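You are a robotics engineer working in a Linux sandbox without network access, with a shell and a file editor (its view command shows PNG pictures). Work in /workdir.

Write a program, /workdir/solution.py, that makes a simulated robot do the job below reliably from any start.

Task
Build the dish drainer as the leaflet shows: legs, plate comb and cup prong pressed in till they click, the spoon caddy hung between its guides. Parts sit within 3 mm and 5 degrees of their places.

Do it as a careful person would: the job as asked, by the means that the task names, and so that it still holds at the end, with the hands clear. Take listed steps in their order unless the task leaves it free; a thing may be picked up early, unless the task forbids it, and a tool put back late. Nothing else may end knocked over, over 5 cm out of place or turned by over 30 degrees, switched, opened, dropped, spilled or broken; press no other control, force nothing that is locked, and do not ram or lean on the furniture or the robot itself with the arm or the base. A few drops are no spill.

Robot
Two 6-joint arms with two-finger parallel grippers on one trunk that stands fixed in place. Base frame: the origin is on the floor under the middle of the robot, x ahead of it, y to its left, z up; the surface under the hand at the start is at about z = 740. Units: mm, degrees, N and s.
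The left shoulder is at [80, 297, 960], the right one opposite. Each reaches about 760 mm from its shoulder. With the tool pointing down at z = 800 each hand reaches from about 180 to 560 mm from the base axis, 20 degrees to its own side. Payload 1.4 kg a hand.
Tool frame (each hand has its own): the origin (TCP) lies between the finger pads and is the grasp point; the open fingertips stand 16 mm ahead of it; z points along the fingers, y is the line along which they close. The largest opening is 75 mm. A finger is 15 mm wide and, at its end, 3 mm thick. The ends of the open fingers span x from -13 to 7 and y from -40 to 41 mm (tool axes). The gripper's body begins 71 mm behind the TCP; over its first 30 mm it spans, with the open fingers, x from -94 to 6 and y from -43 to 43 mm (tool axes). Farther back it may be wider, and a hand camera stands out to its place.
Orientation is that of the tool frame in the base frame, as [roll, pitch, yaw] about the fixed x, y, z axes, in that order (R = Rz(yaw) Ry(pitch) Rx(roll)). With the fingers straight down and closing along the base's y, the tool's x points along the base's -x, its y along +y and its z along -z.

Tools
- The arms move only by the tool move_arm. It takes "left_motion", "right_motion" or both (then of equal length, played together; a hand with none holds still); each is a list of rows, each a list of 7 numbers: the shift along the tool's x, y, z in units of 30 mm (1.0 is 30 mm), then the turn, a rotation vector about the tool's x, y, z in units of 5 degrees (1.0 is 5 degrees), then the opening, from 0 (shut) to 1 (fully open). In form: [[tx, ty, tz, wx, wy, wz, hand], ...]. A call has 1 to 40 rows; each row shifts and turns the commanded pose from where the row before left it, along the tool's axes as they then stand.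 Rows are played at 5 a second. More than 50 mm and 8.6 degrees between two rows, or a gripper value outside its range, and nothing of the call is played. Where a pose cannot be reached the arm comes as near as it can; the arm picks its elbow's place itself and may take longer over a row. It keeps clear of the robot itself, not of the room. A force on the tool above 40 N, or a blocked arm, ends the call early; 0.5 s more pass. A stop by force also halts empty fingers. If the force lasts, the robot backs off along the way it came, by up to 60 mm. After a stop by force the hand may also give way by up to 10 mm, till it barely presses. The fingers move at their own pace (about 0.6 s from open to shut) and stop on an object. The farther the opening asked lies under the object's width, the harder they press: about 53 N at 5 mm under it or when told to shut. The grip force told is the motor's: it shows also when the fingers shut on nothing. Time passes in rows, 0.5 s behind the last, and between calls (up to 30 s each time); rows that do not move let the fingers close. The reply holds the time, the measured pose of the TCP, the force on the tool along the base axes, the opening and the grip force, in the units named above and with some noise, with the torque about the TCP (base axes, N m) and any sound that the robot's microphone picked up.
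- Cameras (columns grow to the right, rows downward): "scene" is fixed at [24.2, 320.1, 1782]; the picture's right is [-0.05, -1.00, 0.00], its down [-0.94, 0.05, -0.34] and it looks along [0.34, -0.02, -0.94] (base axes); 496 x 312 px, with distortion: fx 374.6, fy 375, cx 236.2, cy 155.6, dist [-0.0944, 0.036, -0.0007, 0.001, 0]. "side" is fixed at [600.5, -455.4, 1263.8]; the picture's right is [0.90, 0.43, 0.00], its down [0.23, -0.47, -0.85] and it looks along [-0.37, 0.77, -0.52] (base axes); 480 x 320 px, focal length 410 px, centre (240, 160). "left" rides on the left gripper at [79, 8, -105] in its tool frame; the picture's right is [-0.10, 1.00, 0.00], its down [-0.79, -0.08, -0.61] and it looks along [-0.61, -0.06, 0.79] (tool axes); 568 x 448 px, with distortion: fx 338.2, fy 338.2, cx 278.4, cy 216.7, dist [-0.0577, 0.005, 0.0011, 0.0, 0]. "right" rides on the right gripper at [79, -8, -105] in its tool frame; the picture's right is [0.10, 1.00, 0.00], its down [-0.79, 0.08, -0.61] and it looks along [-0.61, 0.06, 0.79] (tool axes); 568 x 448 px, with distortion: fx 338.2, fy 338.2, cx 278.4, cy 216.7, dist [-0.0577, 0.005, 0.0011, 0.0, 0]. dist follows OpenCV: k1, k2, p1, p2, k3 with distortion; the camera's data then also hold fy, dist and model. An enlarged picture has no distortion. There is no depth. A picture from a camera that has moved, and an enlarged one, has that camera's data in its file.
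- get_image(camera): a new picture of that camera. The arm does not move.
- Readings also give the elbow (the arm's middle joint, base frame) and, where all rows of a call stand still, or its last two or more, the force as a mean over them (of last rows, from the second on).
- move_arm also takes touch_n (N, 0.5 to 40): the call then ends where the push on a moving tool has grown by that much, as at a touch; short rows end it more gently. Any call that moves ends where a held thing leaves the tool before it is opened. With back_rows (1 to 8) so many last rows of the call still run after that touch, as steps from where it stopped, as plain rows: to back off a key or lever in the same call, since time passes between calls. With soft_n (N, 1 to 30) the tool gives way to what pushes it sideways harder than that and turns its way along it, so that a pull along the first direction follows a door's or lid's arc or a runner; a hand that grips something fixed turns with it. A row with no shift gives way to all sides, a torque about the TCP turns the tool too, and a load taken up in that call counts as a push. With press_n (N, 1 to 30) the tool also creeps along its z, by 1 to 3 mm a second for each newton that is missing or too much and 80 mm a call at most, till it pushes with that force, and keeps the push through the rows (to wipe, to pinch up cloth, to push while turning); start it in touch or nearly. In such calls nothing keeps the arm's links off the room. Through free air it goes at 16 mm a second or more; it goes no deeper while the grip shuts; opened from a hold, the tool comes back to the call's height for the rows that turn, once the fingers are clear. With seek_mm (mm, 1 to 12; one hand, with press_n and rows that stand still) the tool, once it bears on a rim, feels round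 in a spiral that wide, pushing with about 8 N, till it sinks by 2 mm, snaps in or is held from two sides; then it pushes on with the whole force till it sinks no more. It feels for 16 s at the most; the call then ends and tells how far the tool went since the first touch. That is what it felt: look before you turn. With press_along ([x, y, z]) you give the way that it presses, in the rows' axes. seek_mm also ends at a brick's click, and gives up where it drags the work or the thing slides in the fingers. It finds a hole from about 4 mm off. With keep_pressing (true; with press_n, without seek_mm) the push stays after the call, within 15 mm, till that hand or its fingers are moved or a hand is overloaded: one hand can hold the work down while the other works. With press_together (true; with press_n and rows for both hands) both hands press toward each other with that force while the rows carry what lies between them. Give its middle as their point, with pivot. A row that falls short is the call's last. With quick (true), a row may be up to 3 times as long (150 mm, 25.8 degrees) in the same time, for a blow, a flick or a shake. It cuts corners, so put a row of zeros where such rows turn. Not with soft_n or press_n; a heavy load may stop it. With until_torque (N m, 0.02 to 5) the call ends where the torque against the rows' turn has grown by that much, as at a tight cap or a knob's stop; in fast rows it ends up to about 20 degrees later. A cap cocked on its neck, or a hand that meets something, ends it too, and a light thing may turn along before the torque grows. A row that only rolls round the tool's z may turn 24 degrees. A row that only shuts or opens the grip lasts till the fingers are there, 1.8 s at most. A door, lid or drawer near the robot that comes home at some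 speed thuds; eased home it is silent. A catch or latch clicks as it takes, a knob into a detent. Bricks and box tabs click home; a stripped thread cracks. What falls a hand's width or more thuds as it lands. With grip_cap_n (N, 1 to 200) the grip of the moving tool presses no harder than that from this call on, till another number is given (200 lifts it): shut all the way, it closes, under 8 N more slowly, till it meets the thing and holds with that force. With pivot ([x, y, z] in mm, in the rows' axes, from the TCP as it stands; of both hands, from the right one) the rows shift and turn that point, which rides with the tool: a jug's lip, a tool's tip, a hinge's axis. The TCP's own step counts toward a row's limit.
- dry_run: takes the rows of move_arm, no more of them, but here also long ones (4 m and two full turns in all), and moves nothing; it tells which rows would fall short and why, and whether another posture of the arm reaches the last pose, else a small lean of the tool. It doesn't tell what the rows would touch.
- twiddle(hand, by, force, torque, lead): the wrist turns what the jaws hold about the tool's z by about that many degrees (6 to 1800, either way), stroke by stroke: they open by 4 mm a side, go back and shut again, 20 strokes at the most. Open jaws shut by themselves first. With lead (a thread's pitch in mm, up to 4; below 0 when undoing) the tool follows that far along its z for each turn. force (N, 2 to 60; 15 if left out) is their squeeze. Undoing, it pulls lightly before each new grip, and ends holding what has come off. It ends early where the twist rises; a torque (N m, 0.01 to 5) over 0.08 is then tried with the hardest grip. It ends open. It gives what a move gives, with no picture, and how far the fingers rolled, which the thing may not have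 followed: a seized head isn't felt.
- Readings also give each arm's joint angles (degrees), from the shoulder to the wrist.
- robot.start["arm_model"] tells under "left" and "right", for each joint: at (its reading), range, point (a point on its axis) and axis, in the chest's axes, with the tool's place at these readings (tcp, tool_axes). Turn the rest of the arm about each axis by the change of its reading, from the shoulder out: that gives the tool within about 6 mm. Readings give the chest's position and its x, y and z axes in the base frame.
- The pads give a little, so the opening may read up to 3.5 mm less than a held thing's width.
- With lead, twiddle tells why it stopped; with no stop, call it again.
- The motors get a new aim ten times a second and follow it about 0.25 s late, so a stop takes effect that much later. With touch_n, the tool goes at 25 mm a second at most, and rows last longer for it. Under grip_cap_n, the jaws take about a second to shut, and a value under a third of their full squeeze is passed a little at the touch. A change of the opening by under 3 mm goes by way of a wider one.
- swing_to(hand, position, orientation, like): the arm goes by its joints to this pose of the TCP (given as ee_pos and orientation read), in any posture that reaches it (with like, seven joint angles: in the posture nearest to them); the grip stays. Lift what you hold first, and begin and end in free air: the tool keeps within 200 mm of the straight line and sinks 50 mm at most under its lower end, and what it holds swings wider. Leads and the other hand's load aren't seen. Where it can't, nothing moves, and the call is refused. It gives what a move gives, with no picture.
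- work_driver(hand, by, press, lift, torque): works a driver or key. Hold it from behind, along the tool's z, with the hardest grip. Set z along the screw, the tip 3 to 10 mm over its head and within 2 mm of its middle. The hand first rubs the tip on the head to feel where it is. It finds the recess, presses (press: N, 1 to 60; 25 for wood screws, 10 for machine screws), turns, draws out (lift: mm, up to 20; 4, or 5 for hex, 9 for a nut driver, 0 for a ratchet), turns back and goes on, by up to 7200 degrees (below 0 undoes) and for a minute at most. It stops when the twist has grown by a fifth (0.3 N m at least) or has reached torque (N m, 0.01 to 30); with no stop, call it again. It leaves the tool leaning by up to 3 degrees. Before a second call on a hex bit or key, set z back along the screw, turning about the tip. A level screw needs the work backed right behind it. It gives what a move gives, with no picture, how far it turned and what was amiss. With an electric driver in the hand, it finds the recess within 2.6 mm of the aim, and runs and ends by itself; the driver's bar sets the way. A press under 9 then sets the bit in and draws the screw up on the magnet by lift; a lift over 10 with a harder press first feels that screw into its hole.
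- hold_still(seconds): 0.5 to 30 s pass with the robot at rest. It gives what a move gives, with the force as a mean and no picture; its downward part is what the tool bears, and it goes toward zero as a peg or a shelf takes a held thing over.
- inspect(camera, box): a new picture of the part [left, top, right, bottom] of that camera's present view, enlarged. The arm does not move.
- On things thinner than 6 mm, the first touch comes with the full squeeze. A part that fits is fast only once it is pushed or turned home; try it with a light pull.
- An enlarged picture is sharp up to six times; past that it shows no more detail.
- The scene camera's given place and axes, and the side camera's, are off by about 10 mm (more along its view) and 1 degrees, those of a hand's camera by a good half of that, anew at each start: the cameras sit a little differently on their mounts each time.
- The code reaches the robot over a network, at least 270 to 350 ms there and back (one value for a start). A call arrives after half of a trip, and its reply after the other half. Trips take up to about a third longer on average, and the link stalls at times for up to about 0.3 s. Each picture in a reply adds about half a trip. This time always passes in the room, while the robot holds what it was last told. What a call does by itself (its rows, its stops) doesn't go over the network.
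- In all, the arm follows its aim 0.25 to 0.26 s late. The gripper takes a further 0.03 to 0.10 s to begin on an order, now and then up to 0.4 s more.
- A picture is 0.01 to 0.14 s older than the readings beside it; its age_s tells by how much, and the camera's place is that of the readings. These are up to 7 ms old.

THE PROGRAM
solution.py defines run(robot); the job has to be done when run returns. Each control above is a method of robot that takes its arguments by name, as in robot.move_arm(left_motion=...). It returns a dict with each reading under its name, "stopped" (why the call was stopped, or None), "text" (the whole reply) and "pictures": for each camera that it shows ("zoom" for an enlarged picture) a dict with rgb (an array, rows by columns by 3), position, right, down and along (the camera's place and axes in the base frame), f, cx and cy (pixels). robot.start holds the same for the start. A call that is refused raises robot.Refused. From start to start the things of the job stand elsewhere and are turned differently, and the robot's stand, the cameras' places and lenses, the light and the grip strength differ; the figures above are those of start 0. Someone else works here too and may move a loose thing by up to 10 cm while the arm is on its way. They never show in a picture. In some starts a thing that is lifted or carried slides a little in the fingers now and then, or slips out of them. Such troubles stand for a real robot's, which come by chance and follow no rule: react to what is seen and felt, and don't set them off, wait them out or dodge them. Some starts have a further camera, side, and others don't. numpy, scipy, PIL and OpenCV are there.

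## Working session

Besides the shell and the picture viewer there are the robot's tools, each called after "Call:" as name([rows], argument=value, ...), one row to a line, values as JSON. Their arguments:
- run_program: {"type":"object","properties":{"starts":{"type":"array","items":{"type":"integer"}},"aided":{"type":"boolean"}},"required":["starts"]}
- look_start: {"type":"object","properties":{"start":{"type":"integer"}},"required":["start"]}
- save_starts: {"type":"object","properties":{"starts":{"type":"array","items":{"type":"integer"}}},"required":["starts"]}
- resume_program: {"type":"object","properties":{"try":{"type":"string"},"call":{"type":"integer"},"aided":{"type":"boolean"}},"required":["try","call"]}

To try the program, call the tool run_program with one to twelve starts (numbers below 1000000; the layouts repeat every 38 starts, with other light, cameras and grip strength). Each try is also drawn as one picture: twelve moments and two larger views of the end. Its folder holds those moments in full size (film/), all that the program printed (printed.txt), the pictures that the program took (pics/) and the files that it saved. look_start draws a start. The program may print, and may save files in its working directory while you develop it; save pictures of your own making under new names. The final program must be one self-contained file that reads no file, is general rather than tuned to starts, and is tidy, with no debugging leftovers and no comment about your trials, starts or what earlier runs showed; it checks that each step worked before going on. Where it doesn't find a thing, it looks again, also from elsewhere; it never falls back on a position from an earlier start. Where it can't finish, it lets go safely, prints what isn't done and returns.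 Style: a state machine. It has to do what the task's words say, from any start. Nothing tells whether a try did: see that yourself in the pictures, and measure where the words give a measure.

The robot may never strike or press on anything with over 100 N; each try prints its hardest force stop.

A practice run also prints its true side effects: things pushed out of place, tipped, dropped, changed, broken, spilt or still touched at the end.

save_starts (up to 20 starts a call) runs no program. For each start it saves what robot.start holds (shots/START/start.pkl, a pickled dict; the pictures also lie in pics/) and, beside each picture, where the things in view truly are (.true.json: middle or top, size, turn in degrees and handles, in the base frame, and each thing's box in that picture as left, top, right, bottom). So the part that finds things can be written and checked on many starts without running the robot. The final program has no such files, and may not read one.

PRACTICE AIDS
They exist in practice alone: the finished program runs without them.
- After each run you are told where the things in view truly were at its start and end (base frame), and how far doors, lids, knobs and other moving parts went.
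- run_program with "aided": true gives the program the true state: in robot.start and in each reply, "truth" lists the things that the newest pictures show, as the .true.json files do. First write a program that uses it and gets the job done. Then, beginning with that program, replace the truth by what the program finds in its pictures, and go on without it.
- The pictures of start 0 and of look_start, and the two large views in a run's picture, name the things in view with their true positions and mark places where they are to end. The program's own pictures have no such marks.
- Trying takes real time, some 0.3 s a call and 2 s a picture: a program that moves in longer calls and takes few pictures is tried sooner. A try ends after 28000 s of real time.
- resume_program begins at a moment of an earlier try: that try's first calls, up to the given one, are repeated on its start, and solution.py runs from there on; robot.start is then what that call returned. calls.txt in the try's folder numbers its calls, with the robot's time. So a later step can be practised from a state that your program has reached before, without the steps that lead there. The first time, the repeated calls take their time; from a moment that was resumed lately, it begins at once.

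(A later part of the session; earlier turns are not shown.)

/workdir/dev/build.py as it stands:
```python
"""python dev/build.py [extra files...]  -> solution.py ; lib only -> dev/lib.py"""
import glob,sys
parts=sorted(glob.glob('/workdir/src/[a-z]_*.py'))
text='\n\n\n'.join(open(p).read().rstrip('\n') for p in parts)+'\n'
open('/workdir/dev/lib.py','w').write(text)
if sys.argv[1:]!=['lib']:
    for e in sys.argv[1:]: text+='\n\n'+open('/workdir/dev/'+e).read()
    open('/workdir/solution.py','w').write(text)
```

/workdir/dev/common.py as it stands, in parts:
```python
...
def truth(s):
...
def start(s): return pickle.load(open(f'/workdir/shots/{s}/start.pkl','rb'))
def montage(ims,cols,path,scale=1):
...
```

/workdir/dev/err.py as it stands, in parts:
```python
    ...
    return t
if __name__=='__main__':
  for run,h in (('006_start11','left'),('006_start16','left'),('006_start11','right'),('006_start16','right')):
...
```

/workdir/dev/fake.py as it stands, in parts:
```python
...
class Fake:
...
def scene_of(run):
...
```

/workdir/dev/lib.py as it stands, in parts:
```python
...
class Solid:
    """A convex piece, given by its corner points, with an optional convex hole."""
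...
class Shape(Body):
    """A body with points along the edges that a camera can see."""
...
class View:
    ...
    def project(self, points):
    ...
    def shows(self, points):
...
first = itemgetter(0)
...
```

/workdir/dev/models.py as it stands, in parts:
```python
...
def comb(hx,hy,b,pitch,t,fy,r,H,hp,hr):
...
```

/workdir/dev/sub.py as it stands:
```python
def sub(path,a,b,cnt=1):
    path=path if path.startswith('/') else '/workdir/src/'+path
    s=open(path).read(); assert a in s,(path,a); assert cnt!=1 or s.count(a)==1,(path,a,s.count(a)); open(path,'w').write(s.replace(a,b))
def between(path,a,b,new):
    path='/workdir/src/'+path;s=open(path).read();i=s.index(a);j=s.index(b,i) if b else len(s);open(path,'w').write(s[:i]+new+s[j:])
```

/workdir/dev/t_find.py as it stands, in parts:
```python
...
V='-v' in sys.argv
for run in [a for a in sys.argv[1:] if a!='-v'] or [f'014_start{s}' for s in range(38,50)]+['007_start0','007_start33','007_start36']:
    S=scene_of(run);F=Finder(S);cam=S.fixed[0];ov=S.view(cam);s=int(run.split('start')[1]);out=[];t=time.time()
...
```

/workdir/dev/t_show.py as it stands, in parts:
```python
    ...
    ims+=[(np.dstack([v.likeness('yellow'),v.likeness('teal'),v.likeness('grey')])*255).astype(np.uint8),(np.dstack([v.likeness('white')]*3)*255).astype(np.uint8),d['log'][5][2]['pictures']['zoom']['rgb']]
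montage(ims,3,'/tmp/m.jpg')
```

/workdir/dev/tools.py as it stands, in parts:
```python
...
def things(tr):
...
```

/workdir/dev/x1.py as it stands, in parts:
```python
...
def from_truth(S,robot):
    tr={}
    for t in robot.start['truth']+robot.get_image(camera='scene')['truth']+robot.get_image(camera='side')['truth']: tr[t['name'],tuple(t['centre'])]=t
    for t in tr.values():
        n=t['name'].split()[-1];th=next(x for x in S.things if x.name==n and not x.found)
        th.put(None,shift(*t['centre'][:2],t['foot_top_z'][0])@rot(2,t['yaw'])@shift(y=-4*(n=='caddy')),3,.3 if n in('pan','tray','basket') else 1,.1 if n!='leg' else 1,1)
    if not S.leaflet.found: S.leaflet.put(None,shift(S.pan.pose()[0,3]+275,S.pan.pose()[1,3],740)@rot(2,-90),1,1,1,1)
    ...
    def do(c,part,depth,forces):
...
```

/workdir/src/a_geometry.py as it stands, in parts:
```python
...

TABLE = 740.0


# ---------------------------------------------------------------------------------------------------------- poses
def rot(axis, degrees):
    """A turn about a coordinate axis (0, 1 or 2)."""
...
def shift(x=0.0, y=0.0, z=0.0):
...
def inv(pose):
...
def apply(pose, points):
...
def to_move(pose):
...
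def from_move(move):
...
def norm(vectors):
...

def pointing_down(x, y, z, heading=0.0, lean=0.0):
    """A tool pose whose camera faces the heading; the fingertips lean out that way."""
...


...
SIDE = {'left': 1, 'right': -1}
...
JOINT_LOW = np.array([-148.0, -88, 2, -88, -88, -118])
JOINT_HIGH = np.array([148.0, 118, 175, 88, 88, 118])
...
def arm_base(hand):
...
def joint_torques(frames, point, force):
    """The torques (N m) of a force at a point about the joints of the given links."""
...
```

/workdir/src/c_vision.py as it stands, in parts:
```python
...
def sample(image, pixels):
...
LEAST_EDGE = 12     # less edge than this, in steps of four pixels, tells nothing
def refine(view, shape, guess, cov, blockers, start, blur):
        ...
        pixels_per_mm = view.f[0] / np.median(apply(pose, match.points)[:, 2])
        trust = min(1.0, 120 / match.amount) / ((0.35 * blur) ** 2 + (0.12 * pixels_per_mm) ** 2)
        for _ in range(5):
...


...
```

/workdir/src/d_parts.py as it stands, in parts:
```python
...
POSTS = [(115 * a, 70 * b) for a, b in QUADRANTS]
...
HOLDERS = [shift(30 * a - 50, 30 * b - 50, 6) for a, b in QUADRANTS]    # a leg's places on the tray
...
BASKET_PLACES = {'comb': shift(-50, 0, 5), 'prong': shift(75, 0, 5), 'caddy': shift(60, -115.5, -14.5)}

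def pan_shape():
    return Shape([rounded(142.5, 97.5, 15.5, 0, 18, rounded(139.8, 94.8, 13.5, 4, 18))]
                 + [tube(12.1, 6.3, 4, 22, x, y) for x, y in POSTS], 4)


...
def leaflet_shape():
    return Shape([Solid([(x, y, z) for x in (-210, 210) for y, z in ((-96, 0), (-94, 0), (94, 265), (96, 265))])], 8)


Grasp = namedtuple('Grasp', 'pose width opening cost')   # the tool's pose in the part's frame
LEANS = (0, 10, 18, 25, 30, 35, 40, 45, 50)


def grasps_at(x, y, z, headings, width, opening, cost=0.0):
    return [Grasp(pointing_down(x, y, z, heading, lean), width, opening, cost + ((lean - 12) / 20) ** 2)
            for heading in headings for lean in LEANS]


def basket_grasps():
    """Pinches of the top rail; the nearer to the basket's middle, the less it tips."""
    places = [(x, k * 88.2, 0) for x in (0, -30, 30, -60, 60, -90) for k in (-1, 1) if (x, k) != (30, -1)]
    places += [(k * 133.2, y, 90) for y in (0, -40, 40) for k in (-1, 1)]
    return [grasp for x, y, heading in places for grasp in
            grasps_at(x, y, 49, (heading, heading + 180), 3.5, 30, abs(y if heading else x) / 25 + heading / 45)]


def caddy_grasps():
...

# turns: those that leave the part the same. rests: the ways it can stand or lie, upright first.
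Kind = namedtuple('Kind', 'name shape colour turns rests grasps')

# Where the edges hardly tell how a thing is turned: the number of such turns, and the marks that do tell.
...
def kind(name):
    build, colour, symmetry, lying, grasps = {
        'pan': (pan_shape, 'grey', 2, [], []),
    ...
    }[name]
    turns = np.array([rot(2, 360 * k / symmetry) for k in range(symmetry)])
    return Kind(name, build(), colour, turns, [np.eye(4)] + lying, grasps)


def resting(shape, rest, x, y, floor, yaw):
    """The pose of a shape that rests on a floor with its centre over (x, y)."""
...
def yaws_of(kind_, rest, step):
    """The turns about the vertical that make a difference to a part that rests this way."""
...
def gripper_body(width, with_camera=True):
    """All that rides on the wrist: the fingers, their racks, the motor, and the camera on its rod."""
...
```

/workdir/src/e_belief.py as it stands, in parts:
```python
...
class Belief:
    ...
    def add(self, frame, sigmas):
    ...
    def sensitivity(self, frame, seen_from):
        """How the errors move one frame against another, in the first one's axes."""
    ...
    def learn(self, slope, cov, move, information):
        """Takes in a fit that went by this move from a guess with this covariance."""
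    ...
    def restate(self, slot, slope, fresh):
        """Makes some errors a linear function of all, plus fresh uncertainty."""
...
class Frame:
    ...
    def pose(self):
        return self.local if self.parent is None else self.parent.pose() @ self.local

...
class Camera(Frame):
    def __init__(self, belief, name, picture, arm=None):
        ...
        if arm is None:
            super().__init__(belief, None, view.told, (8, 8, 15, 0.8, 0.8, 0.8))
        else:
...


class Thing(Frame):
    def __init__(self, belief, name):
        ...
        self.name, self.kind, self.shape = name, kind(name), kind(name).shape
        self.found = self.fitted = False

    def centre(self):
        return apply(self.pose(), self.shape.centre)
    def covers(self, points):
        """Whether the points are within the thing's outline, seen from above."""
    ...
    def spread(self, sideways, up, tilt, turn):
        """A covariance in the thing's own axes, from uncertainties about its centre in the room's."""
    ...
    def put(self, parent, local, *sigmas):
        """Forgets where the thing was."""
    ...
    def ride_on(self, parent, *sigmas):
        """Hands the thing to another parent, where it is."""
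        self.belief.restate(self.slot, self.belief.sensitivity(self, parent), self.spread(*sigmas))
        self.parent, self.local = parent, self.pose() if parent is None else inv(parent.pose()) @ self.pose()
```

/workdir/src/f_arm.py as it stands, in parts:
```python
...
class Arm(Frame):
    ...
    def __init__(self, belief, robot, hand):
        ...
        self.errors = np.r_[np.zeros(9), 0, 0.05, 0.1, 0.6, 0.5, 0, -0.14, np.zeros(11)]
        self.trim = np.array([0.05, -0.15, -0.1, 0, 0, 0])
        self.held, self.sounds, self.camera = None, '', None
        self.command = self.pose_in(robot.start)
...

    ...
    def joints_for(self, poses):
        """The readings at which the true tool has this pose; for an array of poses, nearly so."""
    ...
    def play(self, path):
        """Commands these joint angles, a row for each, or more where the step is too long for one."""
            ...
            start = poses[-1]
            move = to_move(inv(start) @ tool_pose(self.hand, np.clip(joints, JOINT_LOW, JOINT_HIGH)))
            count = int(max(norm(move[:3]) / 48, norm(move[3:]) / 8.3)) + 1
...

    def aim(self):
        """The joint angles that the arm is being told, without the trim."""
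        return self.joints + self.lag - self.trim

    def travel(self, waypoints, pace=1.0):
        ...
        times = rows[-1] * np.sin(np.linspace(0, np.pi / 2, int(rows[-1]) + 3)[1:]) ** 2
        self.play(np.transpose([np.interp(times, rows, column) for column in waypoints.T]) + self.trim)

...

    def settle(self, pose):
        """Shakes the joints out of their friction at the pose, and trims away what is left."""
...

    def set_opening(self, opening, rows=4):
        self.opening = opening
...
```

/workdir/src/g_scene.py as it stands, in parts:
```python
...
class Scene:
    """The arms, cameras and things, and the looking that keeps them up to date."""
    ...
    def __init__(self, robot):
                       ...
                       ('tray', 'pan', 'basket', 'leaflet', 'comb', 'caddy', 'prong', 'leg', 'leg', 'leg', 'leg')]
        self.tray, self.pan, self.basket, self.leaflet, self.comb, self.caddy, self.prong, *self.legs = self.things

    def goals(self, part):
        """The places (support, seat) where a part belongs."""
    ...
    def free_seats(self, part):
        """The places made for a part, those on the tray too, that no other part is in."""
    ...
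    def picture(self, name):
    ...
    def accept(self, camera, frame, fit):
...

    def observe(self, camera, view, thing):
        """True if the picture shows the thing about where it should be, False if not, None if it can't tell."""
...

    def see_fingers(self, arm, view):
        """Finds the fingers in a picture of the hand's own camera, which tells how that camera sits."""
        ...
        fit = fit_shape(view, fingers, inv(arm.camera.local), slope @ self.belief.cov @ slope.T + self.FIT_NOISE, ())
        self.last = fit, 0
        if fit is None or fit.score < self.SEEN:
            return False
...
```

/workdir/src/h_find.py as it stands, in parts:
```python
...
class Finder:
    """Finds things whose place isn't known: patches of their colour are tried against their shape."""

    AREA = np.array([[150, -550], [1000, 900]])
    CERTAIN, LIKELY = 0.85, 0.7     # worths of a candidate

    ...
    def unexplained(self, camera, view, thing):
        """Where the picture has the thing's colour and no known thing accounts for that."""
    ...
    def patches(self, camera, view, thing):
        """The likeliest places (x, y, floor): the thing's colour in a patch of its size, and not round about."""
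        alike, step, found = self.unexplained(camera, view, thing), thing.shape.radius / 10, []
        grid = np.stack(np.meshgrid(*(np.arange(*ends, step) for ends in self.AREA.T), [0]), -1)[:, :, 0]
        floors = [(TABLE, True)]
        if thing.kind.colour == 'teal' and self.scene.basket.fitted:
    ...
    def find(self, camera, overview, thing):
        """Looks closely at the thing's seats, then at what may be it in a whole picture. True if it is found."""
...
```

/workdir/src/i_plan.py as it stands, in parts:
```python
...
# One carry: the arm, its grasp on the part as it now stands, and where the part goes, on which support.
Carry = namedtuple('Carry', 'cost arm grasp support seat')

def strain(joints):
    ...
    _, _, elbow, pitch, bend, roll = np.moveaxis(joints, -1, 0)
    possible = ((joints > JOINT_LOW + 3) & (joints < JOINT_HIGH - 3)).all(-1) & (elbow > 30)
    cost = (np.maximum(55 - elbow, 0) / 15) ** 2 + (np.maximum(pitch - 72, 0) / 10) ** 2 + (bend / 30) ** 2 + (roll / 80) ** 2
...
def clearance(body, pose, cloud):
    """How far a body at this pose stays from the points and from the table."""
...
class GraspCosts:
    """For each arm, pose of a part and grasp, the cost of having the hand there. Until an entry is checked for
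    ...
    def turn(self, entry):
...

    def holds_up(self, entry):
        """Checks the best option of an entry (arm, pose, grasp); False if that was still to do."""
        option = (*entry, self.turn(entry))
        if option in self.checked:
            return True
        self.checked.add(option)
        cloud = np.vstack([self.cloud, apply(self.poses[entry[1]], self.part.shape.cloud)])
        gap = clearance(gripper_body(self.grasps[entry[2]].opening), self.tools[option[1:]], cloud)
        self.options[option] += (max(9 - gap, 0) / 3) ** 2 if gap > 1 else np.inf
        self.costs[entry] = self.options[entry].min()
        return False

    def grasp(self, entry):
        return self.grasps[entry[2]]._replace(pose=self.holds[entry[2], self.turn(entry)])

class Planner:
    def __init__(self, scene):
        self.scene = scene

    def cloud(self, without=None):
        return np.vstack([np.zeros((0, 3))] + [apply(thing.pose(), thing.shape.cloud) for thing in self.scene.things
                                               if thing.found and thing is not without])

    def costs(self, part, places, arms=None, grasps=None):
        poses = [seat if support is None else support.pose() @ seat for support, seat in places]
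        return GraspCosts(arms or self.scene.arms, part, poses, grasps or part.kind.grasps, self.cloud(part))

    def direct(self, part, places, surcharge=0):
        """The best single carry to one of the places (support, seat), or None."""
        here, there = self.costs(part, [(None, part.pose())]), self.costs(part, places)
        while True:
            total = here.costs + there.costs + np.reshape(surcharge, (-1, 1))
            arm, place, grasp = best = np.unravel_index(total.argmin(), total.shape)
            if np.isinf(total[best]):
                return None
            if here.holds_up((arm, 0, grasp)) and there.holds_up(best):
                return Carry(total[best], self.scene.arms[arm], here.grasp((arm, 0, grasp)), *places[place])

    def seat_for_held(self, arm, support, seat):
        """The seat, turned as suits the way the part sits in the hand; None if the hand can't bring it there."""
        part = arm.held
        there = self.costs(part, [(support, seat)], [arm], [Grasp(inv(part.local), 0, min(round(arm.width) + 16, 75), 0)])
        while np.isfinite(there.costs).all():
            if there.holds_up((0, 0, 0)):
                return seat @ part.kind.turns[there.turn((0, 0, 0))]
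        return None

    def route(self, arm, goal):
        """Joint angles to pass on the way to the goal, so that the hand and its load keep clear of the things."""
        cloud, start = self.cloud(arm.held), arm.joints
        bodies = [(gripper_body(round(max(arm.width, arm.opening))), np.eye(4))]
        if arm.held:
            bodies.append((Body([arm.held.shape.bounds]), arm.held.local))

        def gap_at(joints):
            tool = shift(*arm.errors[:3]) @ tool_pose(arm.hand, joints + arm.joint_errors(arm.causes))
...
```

```bash
cd /workdir/dev; python - <<'EOF'
from sub import *
sub('e_belief.py','(8, 8, 15, 0.8, 0.8, 0.8)','(10, 10, 15, 1, 1, 1)')
sub('c_vision.py','trust = min(1.0, 120 / match.amount) / ((0.35 * blur) ** 2 + (0.12 * pixels_per_mm) ** 2)',
 'trust = min(1.0, 16 * blur ** 2 / match.amount) / ((0.35 * blur) ** 2 + (0.12 * pixels_per_mm) ** 2)')
sub('d_parts.py','''    return Shape([Solid([(x, y, z) for x in (-210, 210) for y, z in ((-96, 0), (-94, 0), (94, 265), (96, 265))])], 8)
''','''    shape = Shape([Solid([(x, y, z) for x in (-210, 210) for y, z in ((-96, 0), (-94, 0), (94, 265), (96, 265))])], 8)
    shape.cloud = np.vstack([np.linspace((x, -95, 0), (x, 95, 265), 30) for x in range(-210, 211, 15)])
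    return shape
''')
sub('d_parts.py','''

def pan_shape''','''
# How a part goes in: from what height over its seat it is guided, the points that must meet, whether it clicks,
# the way aside that it keeps while coming down, and the way that it leans on its guide at the end.
Fitting = namedtuple('Fitting', 'depth feet clicks aside snug', defaults=(False, (0, 0), (0, 0)))
FITTINGS = {'leg': Fitting(14, [(0, 0, 0)], True),
            'basket': Fitting(13, [(x, y, 0) for x, y in POSTS]),
            'comb': Fitting(9, [(-33, 0, 0), (33, 0, 0)], True),
            'prong': Fitting(9, [(0, 0, 0)], True),
            'caddy': Fitting(18, [(-20, 28, 60), (20, 28, 60)], False, (0, -12), (0, 0.9))}


def pan_shape''')
between('d_parts.py','Grasp = namedtuple','def basket_grasps','''Grasp = namedtuple('Grasp', 'pose width opening cost')   # the tool's pose in the part's frame
LEANS = (0, 10, 18, 25, 30, 35, 40, 45, 50)


def grasps_at(x, y, z, headings, width, opening, cost=0.0):
    return [Grasp(pointing_down(x, y, z, heading, lean), width, opening, cost + ((lean - 12) / 20) ** 2)
            for heading in headings for lean in LEANS]


def tip_grasps(x, y, z, headings, width, opening, back):
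    """Grasps from all round, with the TCP held back from the point, for a part that lies."""
    return [Grasp(pointing_down(x, y, z, heading, lean) @ shift(z=-back), width, opening, 4)
            for heading in headings for lean in range(-180, 180, 10)]


''')
between('d_parts.py','    build, colour, symmetry','    turns = np.array','''    build, colour, symmetry, grasps, lying, rescues = {
        'pan': (pan_shape, 'grey', 2, [], [], []),
        'tray': (tray_shape, 'yellow', 1, [], [], []),
        'leaflet': (leaflet_shape, 'white', 1, [], [], []),
        'basket': (basket_shape, 'white', 1, basket_grasps(), [], []),
        'leg': (leg_shape, 'white', 24, grasps_at(0, 0, 46, (0,), 19, 42),
                [rot(0, 90)], tip_grasps(0, 0, 50, (0,), 19, 36, 9)),
        'prong': (prong_shape, 'teal', 24, grasps_at(0, 0, 38, (0,), 19, 46) + grasps_at(0, 0, 54, (0,), 19, 46, 1),
                  [rot(0, 97)], tip_grasps(0, 0, 44, (0,), 19, 40, 6)),
        'comb': (comb_shape, 'teal', 2, grasps_at(0, 0, 44, (90,), 4, 20) + grasps_at(0, 0, 36, (0,), 40, 64, 0.7),
                 [rot(0, 93), rot(0, 180)], tip_grasps(0, 0, 40, (90,), 4, 16, 0) + tip_grasps(0, 0, 20, (0,), 42, 64, 0)),
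        'caddy': (caddy_shape, 'teal', 1, caddy_grasps(), [rot(0, 90), rot(0, -82), rot(1, 90), rot(1, -90), rot(0, 180)],
                  tip_grasps(0, 0, 45, (90, -90), 55, 75, 0) + tip_grasps(0, 0, 30, (0, 180), 50, 75, 0)),
    }[name]
''')
sub('d_parts.py',"[np.eye(4)] + lying, grasps)","[np.eye(4)] + lying, grasps, rescues)")
sub('d_parts.py',"""upright first.
Kind = namedtuple('Kind', 'name shape colour turns rests grasps')""","""upright first.
# rescues: further grasps, for when the usual ones won't do.
Kind = namedtuple('Kind', 'name shape colour turns rests grasps rescues')""")

sub('e_belief.py','        self.found = self.fitted = False\n','        self.found = self.fitted = False\n        self.looks = 0      # how often the hand\'s camera has seen it sit the same way in that hand\n')
sub('e_belief.py','''        self.belief.restate(self.slot, self.belief.sensitivity(self, parent), self.spread(*sigmas))
''','''        self.belief.restate(self.slot, self.belief.sensitivity(self, parent), self.spread(*sigmas))
        self.looks = 0
''')
open('/workdir/src/e_belief.py','a').write('''
    def feel(self, support, seat, sigmas):
        """Takes in that touch puts the thing at this pose on the support, as far as the sigmas say."""
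        slope = self.belief.sensitivity(self, support)
        cov = slope @ self.belief.cov @ slope.T + 1e-4 * np.eye(6)
        gap = to_move(inv(self.pose()) @ pose_on(support, seat))
        noise = np.diag(np.square(sigmas))
        self.belief.learn(slope, cov, cov @ np.linalg.solve(cov + noise, gap), np.linalg.inv(noise))


def pose_on(support, seat):
    return seat if support is None else support.pose() @ seat
''')
sub('e_belief.py','return self.local if self.parent is None else self.parent.pose() @ self.local','return pose_on(self.parent, self.local)')

between('g_scene.py','    def observe','    def see_fingers','''    def observe(self, camera, view, thing, wide=True):
        """True if the picture shows the thing about where it should be, False if not, None if it can't tell.
        The thing is taken to have shifted where that fits clearly better."""
        best, best_slack = self.fit(camera, view, thing), None
        if best is None:
            return None
        held = isinstance(thing.parent, Arm)
        shifts = ((2, 2, 3, 3), (6, 6, 10, 6)) if held else ((2.5, 0.2, 0.1, 1.5), (10, 0.5, 0.3, 6))
        for k, sigmas in enumerate(shifts[:0 if thing.fitted else 1 + wide]):
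            if best.score < self.SURE or k == 0:
                slack = thing.spread(*sigmas)
                fit = self.fit(camera, view, thing, slack)
                if fit.score > max(best.score + 0.04 + 3 / (fit.amount + 10), self.SEEN + 10 / (fit.amount + 10)):
                    best, best_slack = fit, slack
        if best.score < self.SEEN + 4 / (best.amount + 10):
            return False if best.amount > 2 * LEAST_EDGE else None
        if best_slack is not None:
            self.belief.cov[thing.slot, thing.slot] += best_slack
            thing.looks = 0
        if held and thing.parent is camera.parent:
            thing.looks += 1
            best = best._replace(information=best.information / thing.looks ** 2)
        if thing.looks <= 3:
            self.accept(camera, thing, best)
        return True

    def look(self, camera, things, point=None, radius=0.0):
        """Observes the things in one new picture. Small ones beside the last, which is the one that matters,
        aren't sought far from their places. Tells whether the last was seen."""
        view = self.view(camera, point, radius)
        return [self.observe(camera, view, thing, thing is things[-1] or thing.shape.radius > 100) if thing.found else False
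                for thing in things][-1]

''')
sub('g_scene.py','        self.last = fit, 0\n','')
sub('g_scene.py','''            thing.looks += 1
            best = best._replace(information=best.information / thing.looks ** 2)
''','''            thing.looks += 1
''')

between('f_arm.py','    SHAKE =','    WOBBLE','    TRIM = np.array([0.05, -0.15, -0.1, 0, 0, 0])               # and that a joint at rest does\n')
sub('f_arm.py','        self.trim = np.array([0.05, -0.15, -0.1, 0, 0, 0])\n','')
between('f_arm.py','    def settle','    def set_opening','''    def nudge(self, move, point):
        """Adds a small move, in the room's axes and about the point, to the command."""
        moved = shift(*point) @ from_move(move) @ shift(*-point) @ self.pose()
        self.play([self.aim() + self.joints_for(moved) - self.joints_for(self.pose())])

    def miss(self, goal, points):
        """The way from the tool's pose to the goal, for each of the points, which ride on the tool."""
        return apply(goal, points) - apply(self.pose(), points)

    def lower(self, goal, points, tolerance=None):
        """Sinks to the goal in small steps; with a tolerance, it steers the points sideways to within that.
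        False if something holds the tool up."""
        unanswered = waits = 0
        for _ in range(40):
            misses = self.miss(goal, points)
            above, aside = -misses[:, 2].mean(), norm(misses[:, :2]).max()
            wait = tolerance is not None and aside > tolerance + max(above, 0) / 4 and waits < 8
            if above < 0.8 and not wait:
                return True
            move = np.zeros(6)
            if tolerance is not None:
                move = np.r_[0.6 * misses.mean(0), (0.25, 0.25, 0.5) * to_move(goal @ inv(self.pose()))[3:]]
            move[2] = 0 if wait else -min(0.6 * above + 0.6, 3.5)
            self.nudge(move, apply(self.pose(), points).mean(0))
            sunk = above + self.miss(goal, points)[:, 2].mean()
            unanswered = max(unanswered - move[2] - 2.5 * sunk, 0)
            waits += wait
            if unanswered > 8:
                break
        return False

    def push(self, goal, point, force):
        """Bears down at the point, with the tool held at the goal sideways."""
        goal = shift(z=self.pose()[2, 3] - goal[2, 3]) @ goal
        joints = self.joints_for(goal) + joint_torques(self.links[:6], point, (0, 0, -force)) / self.STIFFNESS
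        self.play([self.aim() + (joints - self.aim()) * share for share in (0.33, 0.67, 1, 1)])

''')
between('f_arm.py','    def set_opening',None,'''    def set_opening(self, opening, rows=5):
        self.opening = opening
        self.play([self.aim()] * rows)
''')
sub('f_arm.py','''        """The joint angles that the arm is being told, without the trim."""
        return self.joints + self.lag - self.trim''','''        """The joint angles that the arm is being told."""
        return self.joints + self.lag - self.TRIM''')
sub('f_arm.py','for column in waypoints.T]) + self.trim)','for column in waypoints.T]))')
sub('f_arm.py','np.clip(joints, JOINT_LOW, JOINT_HIGH)','np.clip(joints + self.TRIM, JOINT_LOW, JOINT_HIGH)')

sub('i_plan.py','(elbow > 30)','(elbow > 35)')
between('i_plan.py','class Planner','    def route','''class Planner:
    RELAY = 8.0     # the cost of putting a part down on the way

    def __init__(self, scene):
        self.scene = scene
        self.ground = np.zeros((0, 2))      # points known to be on the table

    def cloud(self, without=None):
        return np.vstack([np.zeros((0, 3))] + [apply(thing.pose(), thing.shape.cloud) for thing in self.scene.things
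                                               if thing.found and thing is not without])

    def note_ground(self):
        cloud = self.cloud()
        points = np.vstack([self.ground, cloud[cloud[:, 2] < TABLE + 3, :2]])
        self.ground = points[ConvexHull(points).vertices]

    def spots(self, part, rests):
        """Free places (support, seat) on the tray, in the pan or on the table between the things."""
        scene, cloud = self.scene, self.cloud(part)
        low, high = self.ground.min(0), self.ground.max(0)
        free = np.zeros((high - low).astype(int)[::-1] + 2, np.uint8)
        cv2.fillConvexPoly(free, (self.ground - low).astype(np.int32), 1)
        free[[0, -1]] = free[:, [0, -1]] = 0
        free[tuple((np.clip(cloud[:, :2], low, high) - low).astype(int).T[::-1])] = 0
        room = cv2.distanceTransform(free, cv2.DIST_L2, 5)
        step = 60 if part is scene.basket else 25 if len(rests) == 1 else 45
        grid = np.stack(np.meshgrid(*map(np.arange, low, high, (step, step))), -1).reshape(-1, 2)
        places = []
        for rest in rests:
            for yaw in yaws_of(part.kind, rest, 30):
                pose = resting(part.shape, rest, 0, 0, TABLE, yaw)
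                gaps = sample(room, grid[:, None] - low + apply(pose, part.shape.cloud)[:, :2]).min(1)
                for x, y in grid[gaps > 12]:
                    support = next((thing for thing in (scene.tray, scene.pan) if thing.covers((x, y, TABLE))), None)
                    seat = inv(support.pose()) @ shift(x, y, 4) @ pose if support else shift(x, y) @ pose
                    places.append((support, seat))
        return places[::len(places) // 1500 + 1]

    def costs(self, part, places, arms, grasps):
        return GraspCosts(arms, part, [pose_on(*place) for place in places], grasps, self.cloud(part))

    def surcharge(self, part, support, seat):
        """How awkward this place makes the later steps."""
        if part is not self.scene.basket:
            return 0.0
        return sum(min(self.costs(later, [(support, seat @ BASKET_PLACES[later.name])], self.scene.arms,
                                  later.kind.grasps).costs.min(), 40) for later in self.scene.inserts)

    def next_carry(self, part, goals):
        """The first carry of the cheapest way to one of the goals, or None. It thinks of putting the part down on the
        way, and of rarer grasps, only where it sees no good way without."""
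        best = self.cheapest(part, goals, [], part.kind.grasps)
        if best is None or best.cost > 1.6 * self.RELAY:
            seats = [place for place in self.scene.free_seats(part) if part.name == 'leg']
            best = self.cheapest(part, goals, seats or self.spots(part, part.kind.rests[:1]), part.kind.grasps)
        if best is None:
            best = self.cheapest(part, goals, seats + self.spots(part, part.kind.rests), part.kind.grasps + part.kind.rescues)
        return best

    def cheapest(self, part, goals, stops, grasps):
        """Finds the cost still to go from each place, backward from the goals; then checks the best way for
        collisions, and does that over till the best way holds up."""
        arms, places = self.scene.arms, goals + stops
        table = self.costs(part, places, arms, grasps)
        if part.parent in arms:
            first_arms, pick = [part.parent], None
            width = round(part.parent.width)
            drop = self.costs(part, places, first_arms, [Grasp(inv(part.local), width, min(width + 14, 75), 0)])
        else:
            first_arms, pick, drop = arms, self.costs(part, [(None, part.pose())], arms, grasps), table
        ends = [self.surcharge(part, *goal) for goal in goals]
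        ends = np.r_[ends - np.min(ends), np.full(len(stops), np.inf)]
        while True:
            to_go = [ends]
            for _ in range(3 * bool(stops)):
                onward = (table.costs + to_go[-1][:, None]).min(1, keepdims=True)
                to_go.append(np.where(np.isfinite(ends), ends, self.RELAY + (table.costs + onward).min((0, 2))))
            total = drop.costs + to_go.pop()[:, None] + (pick.costs if pick else 0)
            arm, place, grasp = entry = np.unravel_index(total.argmin(), total.shape)
            if np.isinf(total[entry]):
                return None
            checks = [(drop, entry)] + [(pick, (arm, 0, grasp))] * bool(pick)
            support, seat = places[place]
            carry = (Carry(total[entry], first_arms[arm], pick.grasp((arm, 0, grasp)), support, seat, place < len(goals)) if pick else
                     Carry(total[entry], first_arms[arm], drop.grasps[0], support, seat @ part.kind.turns[drop.turn(entry)], place < len(goals)))
            while place >= len(goals):
                total = table.costs[:, place:place + 1] + table.costs + to_go.pop()[:, None]
                arm, later, grasp = np.unravel_index(total.argmin(), total.shape)
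                checks += [(table, (arm, place, grasp)), (table, (arm, later, grasp))]
                place = later
            if all([costs.holds_up(entry) for costs, entry in checks]):
                return carry

''')
sub('i_plan.py',"'cost arm grasp support seat')","'cost arm grasp support seat final')")
between('i_plan.py','    def holds_up','    def grasp(','''    def holds_up(self, entry):
        """Makes the cost of an entry (arm, pose, grasp) exact; False if that raised it."""
        before = self.costs[entry]
        cloud = np.vstack([self.cloud, apply(self.poses[entry[1]], self.part.shape.cloud)])
        while (option := (*entry, self.turn(entry))) not in self.checked and np.isfinite(self.options[option]):
            self.checked.add(option)
            gap = clearance(gripper_body(self.grasps[entry[2]].opening), self.tools[option[1:]], cloud)
            self.options[option] += (max(7 - gap, 0) / 2.5) ** 2 if gap > 0.5 else np.inf
        self.costs[entry] = self.options[entry].min()
        return self.costs[entry] == before

''')
sub('g_scene.py',"*self.legs = self.things\n","*self.legs = self.things\n        self.inserts = [self.comb, self.prong, self.caddy]\n")
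EOF
python build.py lib
cat > t_plan.py <<'EOF'
import sys,time
from fake import *
def setup(s):
    S=Scene(Fake(start(s),{}))
    for t in truth(s):
        n=t['name'].split()[-1];th=next((x for x in S.things if x.name==n and not x.found),None)
        if th and n!='leg': th.put(None,shift(*t['centre'][:2],t['foot_top_z'][0])@rot(2,t['yaw'])@shift(y=-4*(n=='caddy')),1,1,1,1)
    for l,h in zip(S.legs,HOLDERS): l.put(S.tray,h,1,1,1,1)
    if not S.leaflet.found: S.leaflet.put(None,shift(S.pan.pose()[0,3]+275,S.pan.pose()[1,3],740)@rot(2,-90),1,1,1,1)
    P=Planner(S)
    if all(t.found for t in S.things): P.note_ground();return S,P
def go(S,P,part,goals,c=None):
    o=part.name[:3]
    for i in range(5):
        c=c or P.next_carry(part,goals)
        if c is None: return o+' NONE!!'
        o+=' %s%.0f/%d'%(c.arm.hand[0],c.cost,c.grasp.width);part.put(c.support,c.seat,1,1,1,1)
        if c.final: part.fitted=True;return o
        o+='@%s'%(c.support.name if c.support else 'table');c=None
if __name__=='__main__':
  for s in map(int,sys.argv[1:]) if sys.argv[1:] else range(38):
    r=setup(s)
    if not r: print(s,'incomplete');continue
    S,P=r;t=time.time();out=[]
    for g in sorted(S.goals(S.legs[0]),key=lambda g:-norm(pose_on(*g)[:3,3]-arm_base('right'))):
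        leg=min([l for l in S.legs if not l.fitted],key=lambda l:norm(l.centre()-arm_base('left')));out.append(go(S,P,leg,[g]))
    for part in [S.basket]+S.inserts:
        if S.goals(part): out.append(go(S,P,part,S.goals(part)))
    print(s,', '.join(out),'%.0fs'%(time.time()-t))
EOF
export OPENBLAS_NUM_THREADS=1; timeout 500 python t_plan.py
```

```text
0 leg l0/19, leg l0/19, leg l0/19, leg l0/19, bas l2/3, com l2/40, pro l1/19, cad l1/55 0s
1 leg l0/19, leg l0/19, leg r0/19, leg r0/19, bas l1/3, com r3/40, pro r4/19, cad r5/2 0s
2 leg l0/19, leg l1/19, leg l1/19, leg r0/19, bas l1/3, com r21/4@table l1/40, pro r2/19, cad r10/55@table l2/55 0s
3 leg l1/19, leg l2/19, leg l2/19, leg r0/19, bas l2/3, com NONE!!, pro r2/19, cad r3/2 0s
4 leg l1/19, leg l1/19, leg r1/19, leg r0/19, bas l0/3, com r15/4, pro r1/19, cad r10/55@table l1/55 0s
5 leg l0/19, leg l0/19, leg l0/19, leg l0/19, bas l2/3, com l14/4, pro l4/19, cad r11/55@tray l2/55 0s
6 leg l0/19, leg l0/19, leg l0/19, leg l0/19, bas l2/3, com l4/40, pro l2/19, cad l2/55 0s
7 leg l0/19, leg l0/19, leg l0/19, leg l0/19, bas l1/3, com l12/4, pro l1/19, cad r10/55@tray l1/55 0s
8 leg l0/19, leg l1/19, leg l1/19, leg r0/19, bas l2/3, com r29/4@tray l9/40, pro r3/19, cad r2/2 0s
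9 leg l1/19, leg l4/19, leg r1/19, leg r0/19, bas l2/3, com NONE!!, pro r2/19, cad r22/2@tray l12/55@table l2/2 1s
10 leg l1/19, leg l1/19, leg l0/19, leg l0/19, bas l2/3, com l3/40, pro l7/19, cad l3/2 0s
11 leg l0/19, leg l1/19, leg r0/19, leg r0/19, bas l0/3, com r15/40@tray l5/40, pro r0/19, cad r11/2@tray l1/2 0s
12 leg l0/19, leg l2/19, leg l1/19, leg r0/19, bas l3/3, com r39/4@tray l18/4, pro r2/19, cad r15/55@tray l6/55 1s
13 leg l0/19, leg l1/19, leg r0/19, leg r0/19, bas l1/3, com r29/4@tray r10/40, pro r0/19, cad r1/55 0s
14 leg l0/19, leg l0/19, leg l0/19, leg r0/19, bas l1/3, com r16/40@tray l4/40, pro r1/19, cad l11/55 0s
15 leg l0/19, leg l0/19, leg l0/19, leg r0/19, bas l2/3, com l12/40, pro r9/19@tray l0/19, cad r20/55@tray l11/2@table l1/55 1s
16 leg l0/19, leg l0/19, leg l0/19, leg r0/19, bas l2/3, com l6/40, pro r0/19, cad l5/55 0s
17 leg l0/19, leg l0/19, leg l0/19, leg l0/19, bas l2/3, com l2/40, pro l2/19, cad l1/2 0s
18 leg l1/19, leg l2/19, leg l3/19, leg r0/19, bas l3/3, com r23/4@table l2/40, pro r10/19@table l1/19, cad r12/2@table l3/2 1s
19 leg l0/19, leg l1/19, leg l0/19, leg l0/19, bas l0/3, com l17/4, pro l3/19, cad l3/55 0s
20 leg l0/19, leg l0/19, leg l0/19, leg l0/19, bas l1/3, com l3/40, pro l1/19, cad l1/55 0s
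21 leg l0/19, leg l0/19, leg l0/19, leg r0/19, bas l1/3, com l15/4, pro l5/19, cad r10/55@tray l1/55 0s
22 leg l0/19, leg l0/19, leg l0/19, leg r0/19, bas l1/3, com l3/40, pro r3/19, cad r10/55@table l1/55 0s
23 leg l0/19, leg l0/19, leg r0/19, leg r0/19, bas l0/3, com r14/4, pro r0/19, cad r10/55@tray l2/55 0s
24 leg l2/19, leg r3/19, leg r1/19, leg r0/19, bas l3/3, com r16/4, pro r11/19@table l1/19, cad r12/55@tray r3/2 1s
25 leg l1/19, leg l0/19, leg l0/19, leg l1/19, bas l3/3, com l19/4, pro r8/19@table l0/19, cad r10/55@table l1/55 1s
26 leg l0/19, leg l0/19, leg l0/19, leg r0/19, bas l2/3, com l7/40, pro r2/19, cad r4/2 0s
27 leg l1/19, leg l0/19, leg l1/19, leg l2/19, bas l1/3, com r22/4@table l1/40, pro r9/19@table l0/19, cad r10/55@table l1/55 1s
28 leg l0/19, leg l1/19, leg r0/19, leg r0/19, bas l5/3, com r27/4@tray l8/40, pro r0/19, cad r3/55 0s
29 leg l0/19, leg l1/19, leg l1/19, leg r0/19, bas l0/3, com r14/4, pro r5/19, cad r2/55 0s
30 leg l0/19, leg l0/19, leg l0/19, leg l0/19, bas l1/3, com r11/40@table l1/40, pro r8/19@table l0/19, cad r6/55 0s
31 leg l2/19, leg l3/19, leg l2/19, leg r0/19, bas l2/3, com r17/4, pro r14/19@tray l5/19, cad r11/55 0s
32 leg l0/19, leg l0/19, leg l0/19, leg r0/19, bas l0/3, com l7/40, pro r2/19, cad r10/55@table l2/55 0s
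33 leg l0/19, leg l0/19, leg l0/19, leg r0/19, bas l0/3, com r12/40@tray l2/40, pro r3/19, cad r10/55@table l1/55 0s
34 leg l0/19, leg l1/19, leg l1/19, leg r0/19, bas l1/3, com r16/4, pro r8/19@table l0/19, cad r3/2 0s
35 leg l2/19, leg l2/19, leg l2/19, leg r1/19, bas l1/3, com r21/4@table l1/40, pro r9/19@table l1/19, cad r5/55 1s
36 leg l0/19, leg l0/19, leg l1/19, leg r0/19, bas l2/3, com r16/40@tray l5/40, pro r9/19@tray l1/19, cad r12/2@tray l1/55 1s
37 leg l1/19, leg l1/19, leg l1/19, leg r2/19, bas l1/3, com r23/4@table l1/40, pro r10/19@table l0/19, cad r11/2@table l1/2 1s
```

```bash
cd /workdir/dev; python - <<'EOF'
from sub import *
sub('d_parts.py',"grasps_at(0, 0, 44, (90,), 4, 20) + grasps_at(0, 0, 36, (0,), 40, 64, 0.7)","grasps_at(0, 0, 47, (90,), 4, 15) + grasps_at(0, 0, 36, (0,), 40, 64)")
EOF
python build.py lib; export OPENBLAS_NUM_THREADS=1; cat > t1.py <<'EOF'
from t_plan import *
for s in (3,9):
    S,P=setup(s)
    for l in S.legs: l.found=False
    c=P.costs(S.comb,[(None,S.comb.pose())],S.arms,S.comb.kind.grasps);print(c.costs[1])
    for g in range(18): c.holds_up((1,0,g))
    print(c.costs[1]);print(S.arms[1].joints_for(c.tools[0,:9,0])[:,2],S.arms[1].joints_for(c.tools[0,:9,1])[:,2],S.arms[1].joints_for(shift(z=75)@c.tools[0,:9,0])[:,2])
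EOF
python t1.py; python t_plan.py | cut -d, -f5-
```

```text
[[inf inf inf inf inf 1.1 1.2 1.6 2.1 inf inf inf inf inf inf inf inf inf]]
[[inf inf inf inf inf 2.7 2.9 3.5 4.1 inf inf inf inf inf inf inf inf inf]]
[ nan  nan  nan  nan 30.2 49.2 61.1 70.2 77.7] [nan nan nan nan nan nan nan nan nan] [ nan  nan  nan  nan  nan 37.4 53.4 64.5 73.4]
[[inf inf inf inf 0.6 0.8 1.2 1.6 2.1 inf inf inf inf inf inf inf inf inf]]
[[inf inf inf inf 2.  2.4 2.9 3.5 4.1 inf inf inf inf inf inf inf inf inf]]
[ nan  nan  nan 43.8 57.8 68.2 76.9 84.2 90.6] [19.3  nan  nan  nan  nan  nan  nan  nan  nan] [ nan  nan  nan 24.8 47.7 60.7 70.8 79.3 86.7]
 bas l2/3, com l1/40, pro l1/19, cad l1/55 0s
 bas l1/3, com r2/40, pro r4/19, cad r5/2 0s
 bas l1/3, com r13/4@table l0/40, pro r2/19, cad r10/55@table l2/55 0s
 bas l2/3, com NONE!!, pro r2/19, cad r3/2 0s
 bas l0/3, com r7/4, pro r1/19, cad r10/55@table l1/55 0s
 bas l2/3, com l6/4, pro l4/19, cad r11/55@tray l2/55 0s
 bas l2/3, com l3/40, pro l2/19, cad l2/55 0s
 bas l1/3, com l4/4, pro l1/19, cad r10/55@tray l1/55 0s
 bas l2/3, com r17/4@table l2/4, pro r3/19, cad r2/2 0s
 bas l2/3, com NONE!!, pro r2/19, cad r22/2@tray l12/55@table l2/2 1s
 bas l2/3, com l3/40, pro l7/19, cad l3/2 0s
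 bas l0/3, com l12/4, pro r0/19, cad r11/2@tray l1/2 0s
 bas l3/3, com r32/4@tray l18/4, pro r2/19, cad r15/55@tray l6/55 1s
 bas l1/3, com r20/4@tray r9/40, pro r0/19, cad r1/55 0s
 bas l1/3, com l11/4, pro r1/19, cad l11/55 0s
 bas l2/3, com l9/4, pro r9/19@tray l0/19, cad r20/55@tray l11/2@table l1/55 1s
 bas l2/3, com l6/40, pro r0/19, cad l5/55 0s
 bas l2/3, com l1/40, pro l2/19, cad l1/2 0s
 bas l3/3, com r14/4@table l2/40, pro r10/19@table l1/19, cad r12/2@table l3/2 1s
 bas l0/3, com l8/4, pro l3/19, cad l3/55 0s
 bas l1/3, com l2/40, pro l1/19, cad l1/55 0s
 bas l1/3, com l6/4, pro l5/19, cad r10/55@tray l1/55 0s
 bas l1/3, com l2/40, pro r3/19, cad r10/55@table l1/55 0s
 bas l0/3, com r6/4, pro r0/19, cad r10/55@tray l2/55 0s
 bas l3/3, com r7/4, pro r11/19@table l1/19, cad r12/55@tray r3/2 1s
 bas l3/3, com l10/4, pro r8/19@table l0/19, cad r10/55@table l1/55 0s
 bas l2/3, com l6/40, pro r2/19, cad r4/2 0s
 bas l1/3, com r13/4@table l0/40, pro r9/19@table l0/19, cad r10/55@table l1/55 0s
 bas l5/3, com r18/4@tray l8/40, pro r0/19, cad r3/55 0s
 bas l0/3, com r6/4, pro r5/19, cad r2/55 0s
 bas l1/3, com l8/4, pro r8/19@table l0/19, cad r6/55 0s
 bas l2/3, com r8/4, pro r14/19@tray l5/19, cad r11/55 0s
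 bas l0/3, com l6/40, pro r2/19, cad r10/55@table l2/55 0s
 bas l0/3, com r11/40@tray l1/40, pro r3/19, cad r10/55@table l1/55 0s
 bas l1/3, com r7/4, pro r8/19@table l0/19, cad r3/2 0s
 bas l1/3, com r12/4@table l0/40, pro r9/19@table l1/19, cad r5/55 0s
 bas l2/3, com r10/4, pro r9/19@tray l1/19, cad r12/2@tray l1/55 1s
 bas l1/3, com r14/4@table l0/40, pro r10/19@table l0/19, cad r11/2@table l1/2 1s
```

```bash
cd /workdir/dev; python - <<'EOF'
from sub import *
sub('i_plan.py',"        self.ground = np.zeros((0, 2))      # points known to be on the table\n","        self.table = np.zeros(ground_grid(self.CELL).shape[:2], np.uint8)   # where there is known to be table\n")
sub('i_plan.py',"on the way\n\n    def __init__","on the way\n    CELL = 2        # mm in the map of the table\n\n    def __init__")
between('i_plan.py','    def note_ground','    def costs','''    def cells(self, points):
        return (np.clip(points[..., :2], AREA[0], AREA[1] - self.CELL) - AREA[0]) / self.CELL

    def map_table(self, camera, view):
        """The table lies under and between the things, and goes on as far as the picture shows the same colour."""
        cloud, between = self.cloud(), np.zeros_like(self.table)
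        cv2.fillConvexPoly(between, cv2.convexHull(self.cells(cloud[cloud[:, 2] < TABLE + 3]).astype(np.int32)), 1)
        points = apply(inv(camera.pose()), ground_grid(self.CELL) + (0, 0, TABLE))
        log = np.log(sample(view.smooth, view.project(points)) + 4)
        tint = np.dstack([log[..., ::2] - log[..., 1:2], log[..., 1] / 6])
        bare = (between > 0) & ~np.any([thing.covers(ground_grid(self.CELL)) for thing in self.scene.large], axis=0)
        alike = (norm(tint - np.median(tint[bare], axis=0)) < 0.11) & view.shows(points)
        _, regions = cv2.connectedComponents(cv2.morphologyEx(alike | between, cv2.MORPH_OPEN, np.ones((7, 7))))
        self.table = cv2.erode(np.uint8(regions == np.median(regions[between > 0])), np.ones((15, 15))) | between

    def spots(self, part, rests):
        """Free places (support, seat) on the table, the tray or the pan; those nearest to both arms."""
        free, grid = self.table.copy(), ground_grid(15 if len(rests) == 1 else 40).reshape(-1, 3)
        free[tuple(self.cells(self.cloud(part)).astype(int).T[::-1])] = 0
        room = cv2.distanceTransform(free, cv2.DIST_L2, 5) * self.CELL
        grid, poses = grid[sample(room, self.cells(grid)) > 12], []
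        for rest in rests:
            for yaw in yaws_of(part.kind, rest, 30):
                pose = resting(part.shape, rest, 0, 0, TABLE, yaw)
                outline = np.unique(apply(pose, part.shape.cloud) * (1, 1, 0) // 4, axis=0) * 4 + 2
                poses += [shift(*point) @ pose for point in grid[sample(room, self.cells(grid[:, None] + outline)).min(1) > 9]]
        poses.sort(key=lambda pose: sum(norm(pose[:3, 3] - arm_base(hand)) for hand in SIDE))
        places = []
        for pose in poses[:1200]:
            support = next((thing for thing in (self.scene.tray, self.scene.pan) if thing.covers(pose[:3, 3])), None)
            places.append((support, inv(support.pose()) @ shift(z=4) @ pose if support else pose))
        return places

''')
sub('a_geometry.py','TABLE = 740.0\n','TABLE = 740.0\nAREA = np.array([[150, -560], [1000, 900]])     # the corners of the ground on which things are sought\n')
sub('a_geometry.py','def pointing_down','''def ground_grid(step):
    return np.stack(np.meshgrid(*(np.arange(*ends, step) for ends in AREA.T), [0.0]), -1)[:, :, 0]


def pointing_down''')
sub('h_find.py',"    AREA = np.array([[150, -550], [1000, 900]])\n","")
between('h_find.py',"        alike, step, found =","        floors =","        alike, grid, found = self.unexplained(camera, view, thing), ground_grid(thing.shape.radius / 10), []\n")
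sub('g_scene.py',"        self.inserts = [self.comb, self.prong, self.caddy]\n","        self.large, self.inserts = self.things[:4], [self.comb, self.prong, self.caddy]\n")
sub('/workdir/dev/t_plan.py','P.note_ground()','P.map_table(S.fixed[0],S.fixed[0].lens)')
EOF
python build.py lib; export OPENBLAS_NUM_THREADS=1; cat > t1.py <<'EOF'
from t_plan import *
ims=[]
for s in range(38,50):
    S0=scene_of(f'014_start{s}');F=Finder(S0);cam=S0.fixed[0];ov=S0.view(cam)
    for th in S0.large: F.find(cam,ov,th)
    P=Planner(S0);P.map_table(cam,ov)
    im=sample(ov.rgb,ov.project(apply(inv(cam.pose()),ground_grid(2)+(0,0,740))));cv2.drawContours(im,cv2.findContours(P.table,1,2)[0],-1,(0,0,255),3);ims.append(im[::-1,::-1].transpose(1,0,2))
montage(ims,3,'/tmp/m.jpg',.5)
EOF
python t1.py & python t_plan.py 2 3 8 9 12 13 15 18 28| cut -d, -f5-; wait
```

```text
 bas l1/3, com r13/4@table l0/40, pro r2/19, cad r10/55@table l1/55 1s
 bas l2/3, com r18/4@table l3/4, pro r2/19, cad r3/2 0s
 bas l2/3, com r13/4@table l1/40, pro r3/19, cad r2/2 0s
 bas l2/3, com r18/4@table l2/40, pro r2/19, cad r12/55@table l2/55 1s
 bas l3/3, com r20/4@tray l6/40, pro r2/19, cad r15/55@tray l7/55 1s
 bas l1/3, com r18/4@table r6/40, pro r0/19, cad r1/55 0s
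 bas l2/3, com l9/4, pro r8/19@table l0/19, cad r13/2@tray l1/55 1s
 bas l3/3, com r13/4@table l0/40, pro r10/19@table l1/19, cad r12/2@table l3/2 2s
 bas l5/3, com r12/4@table l2/40, pro r0/19, cad r3/55 0s
```

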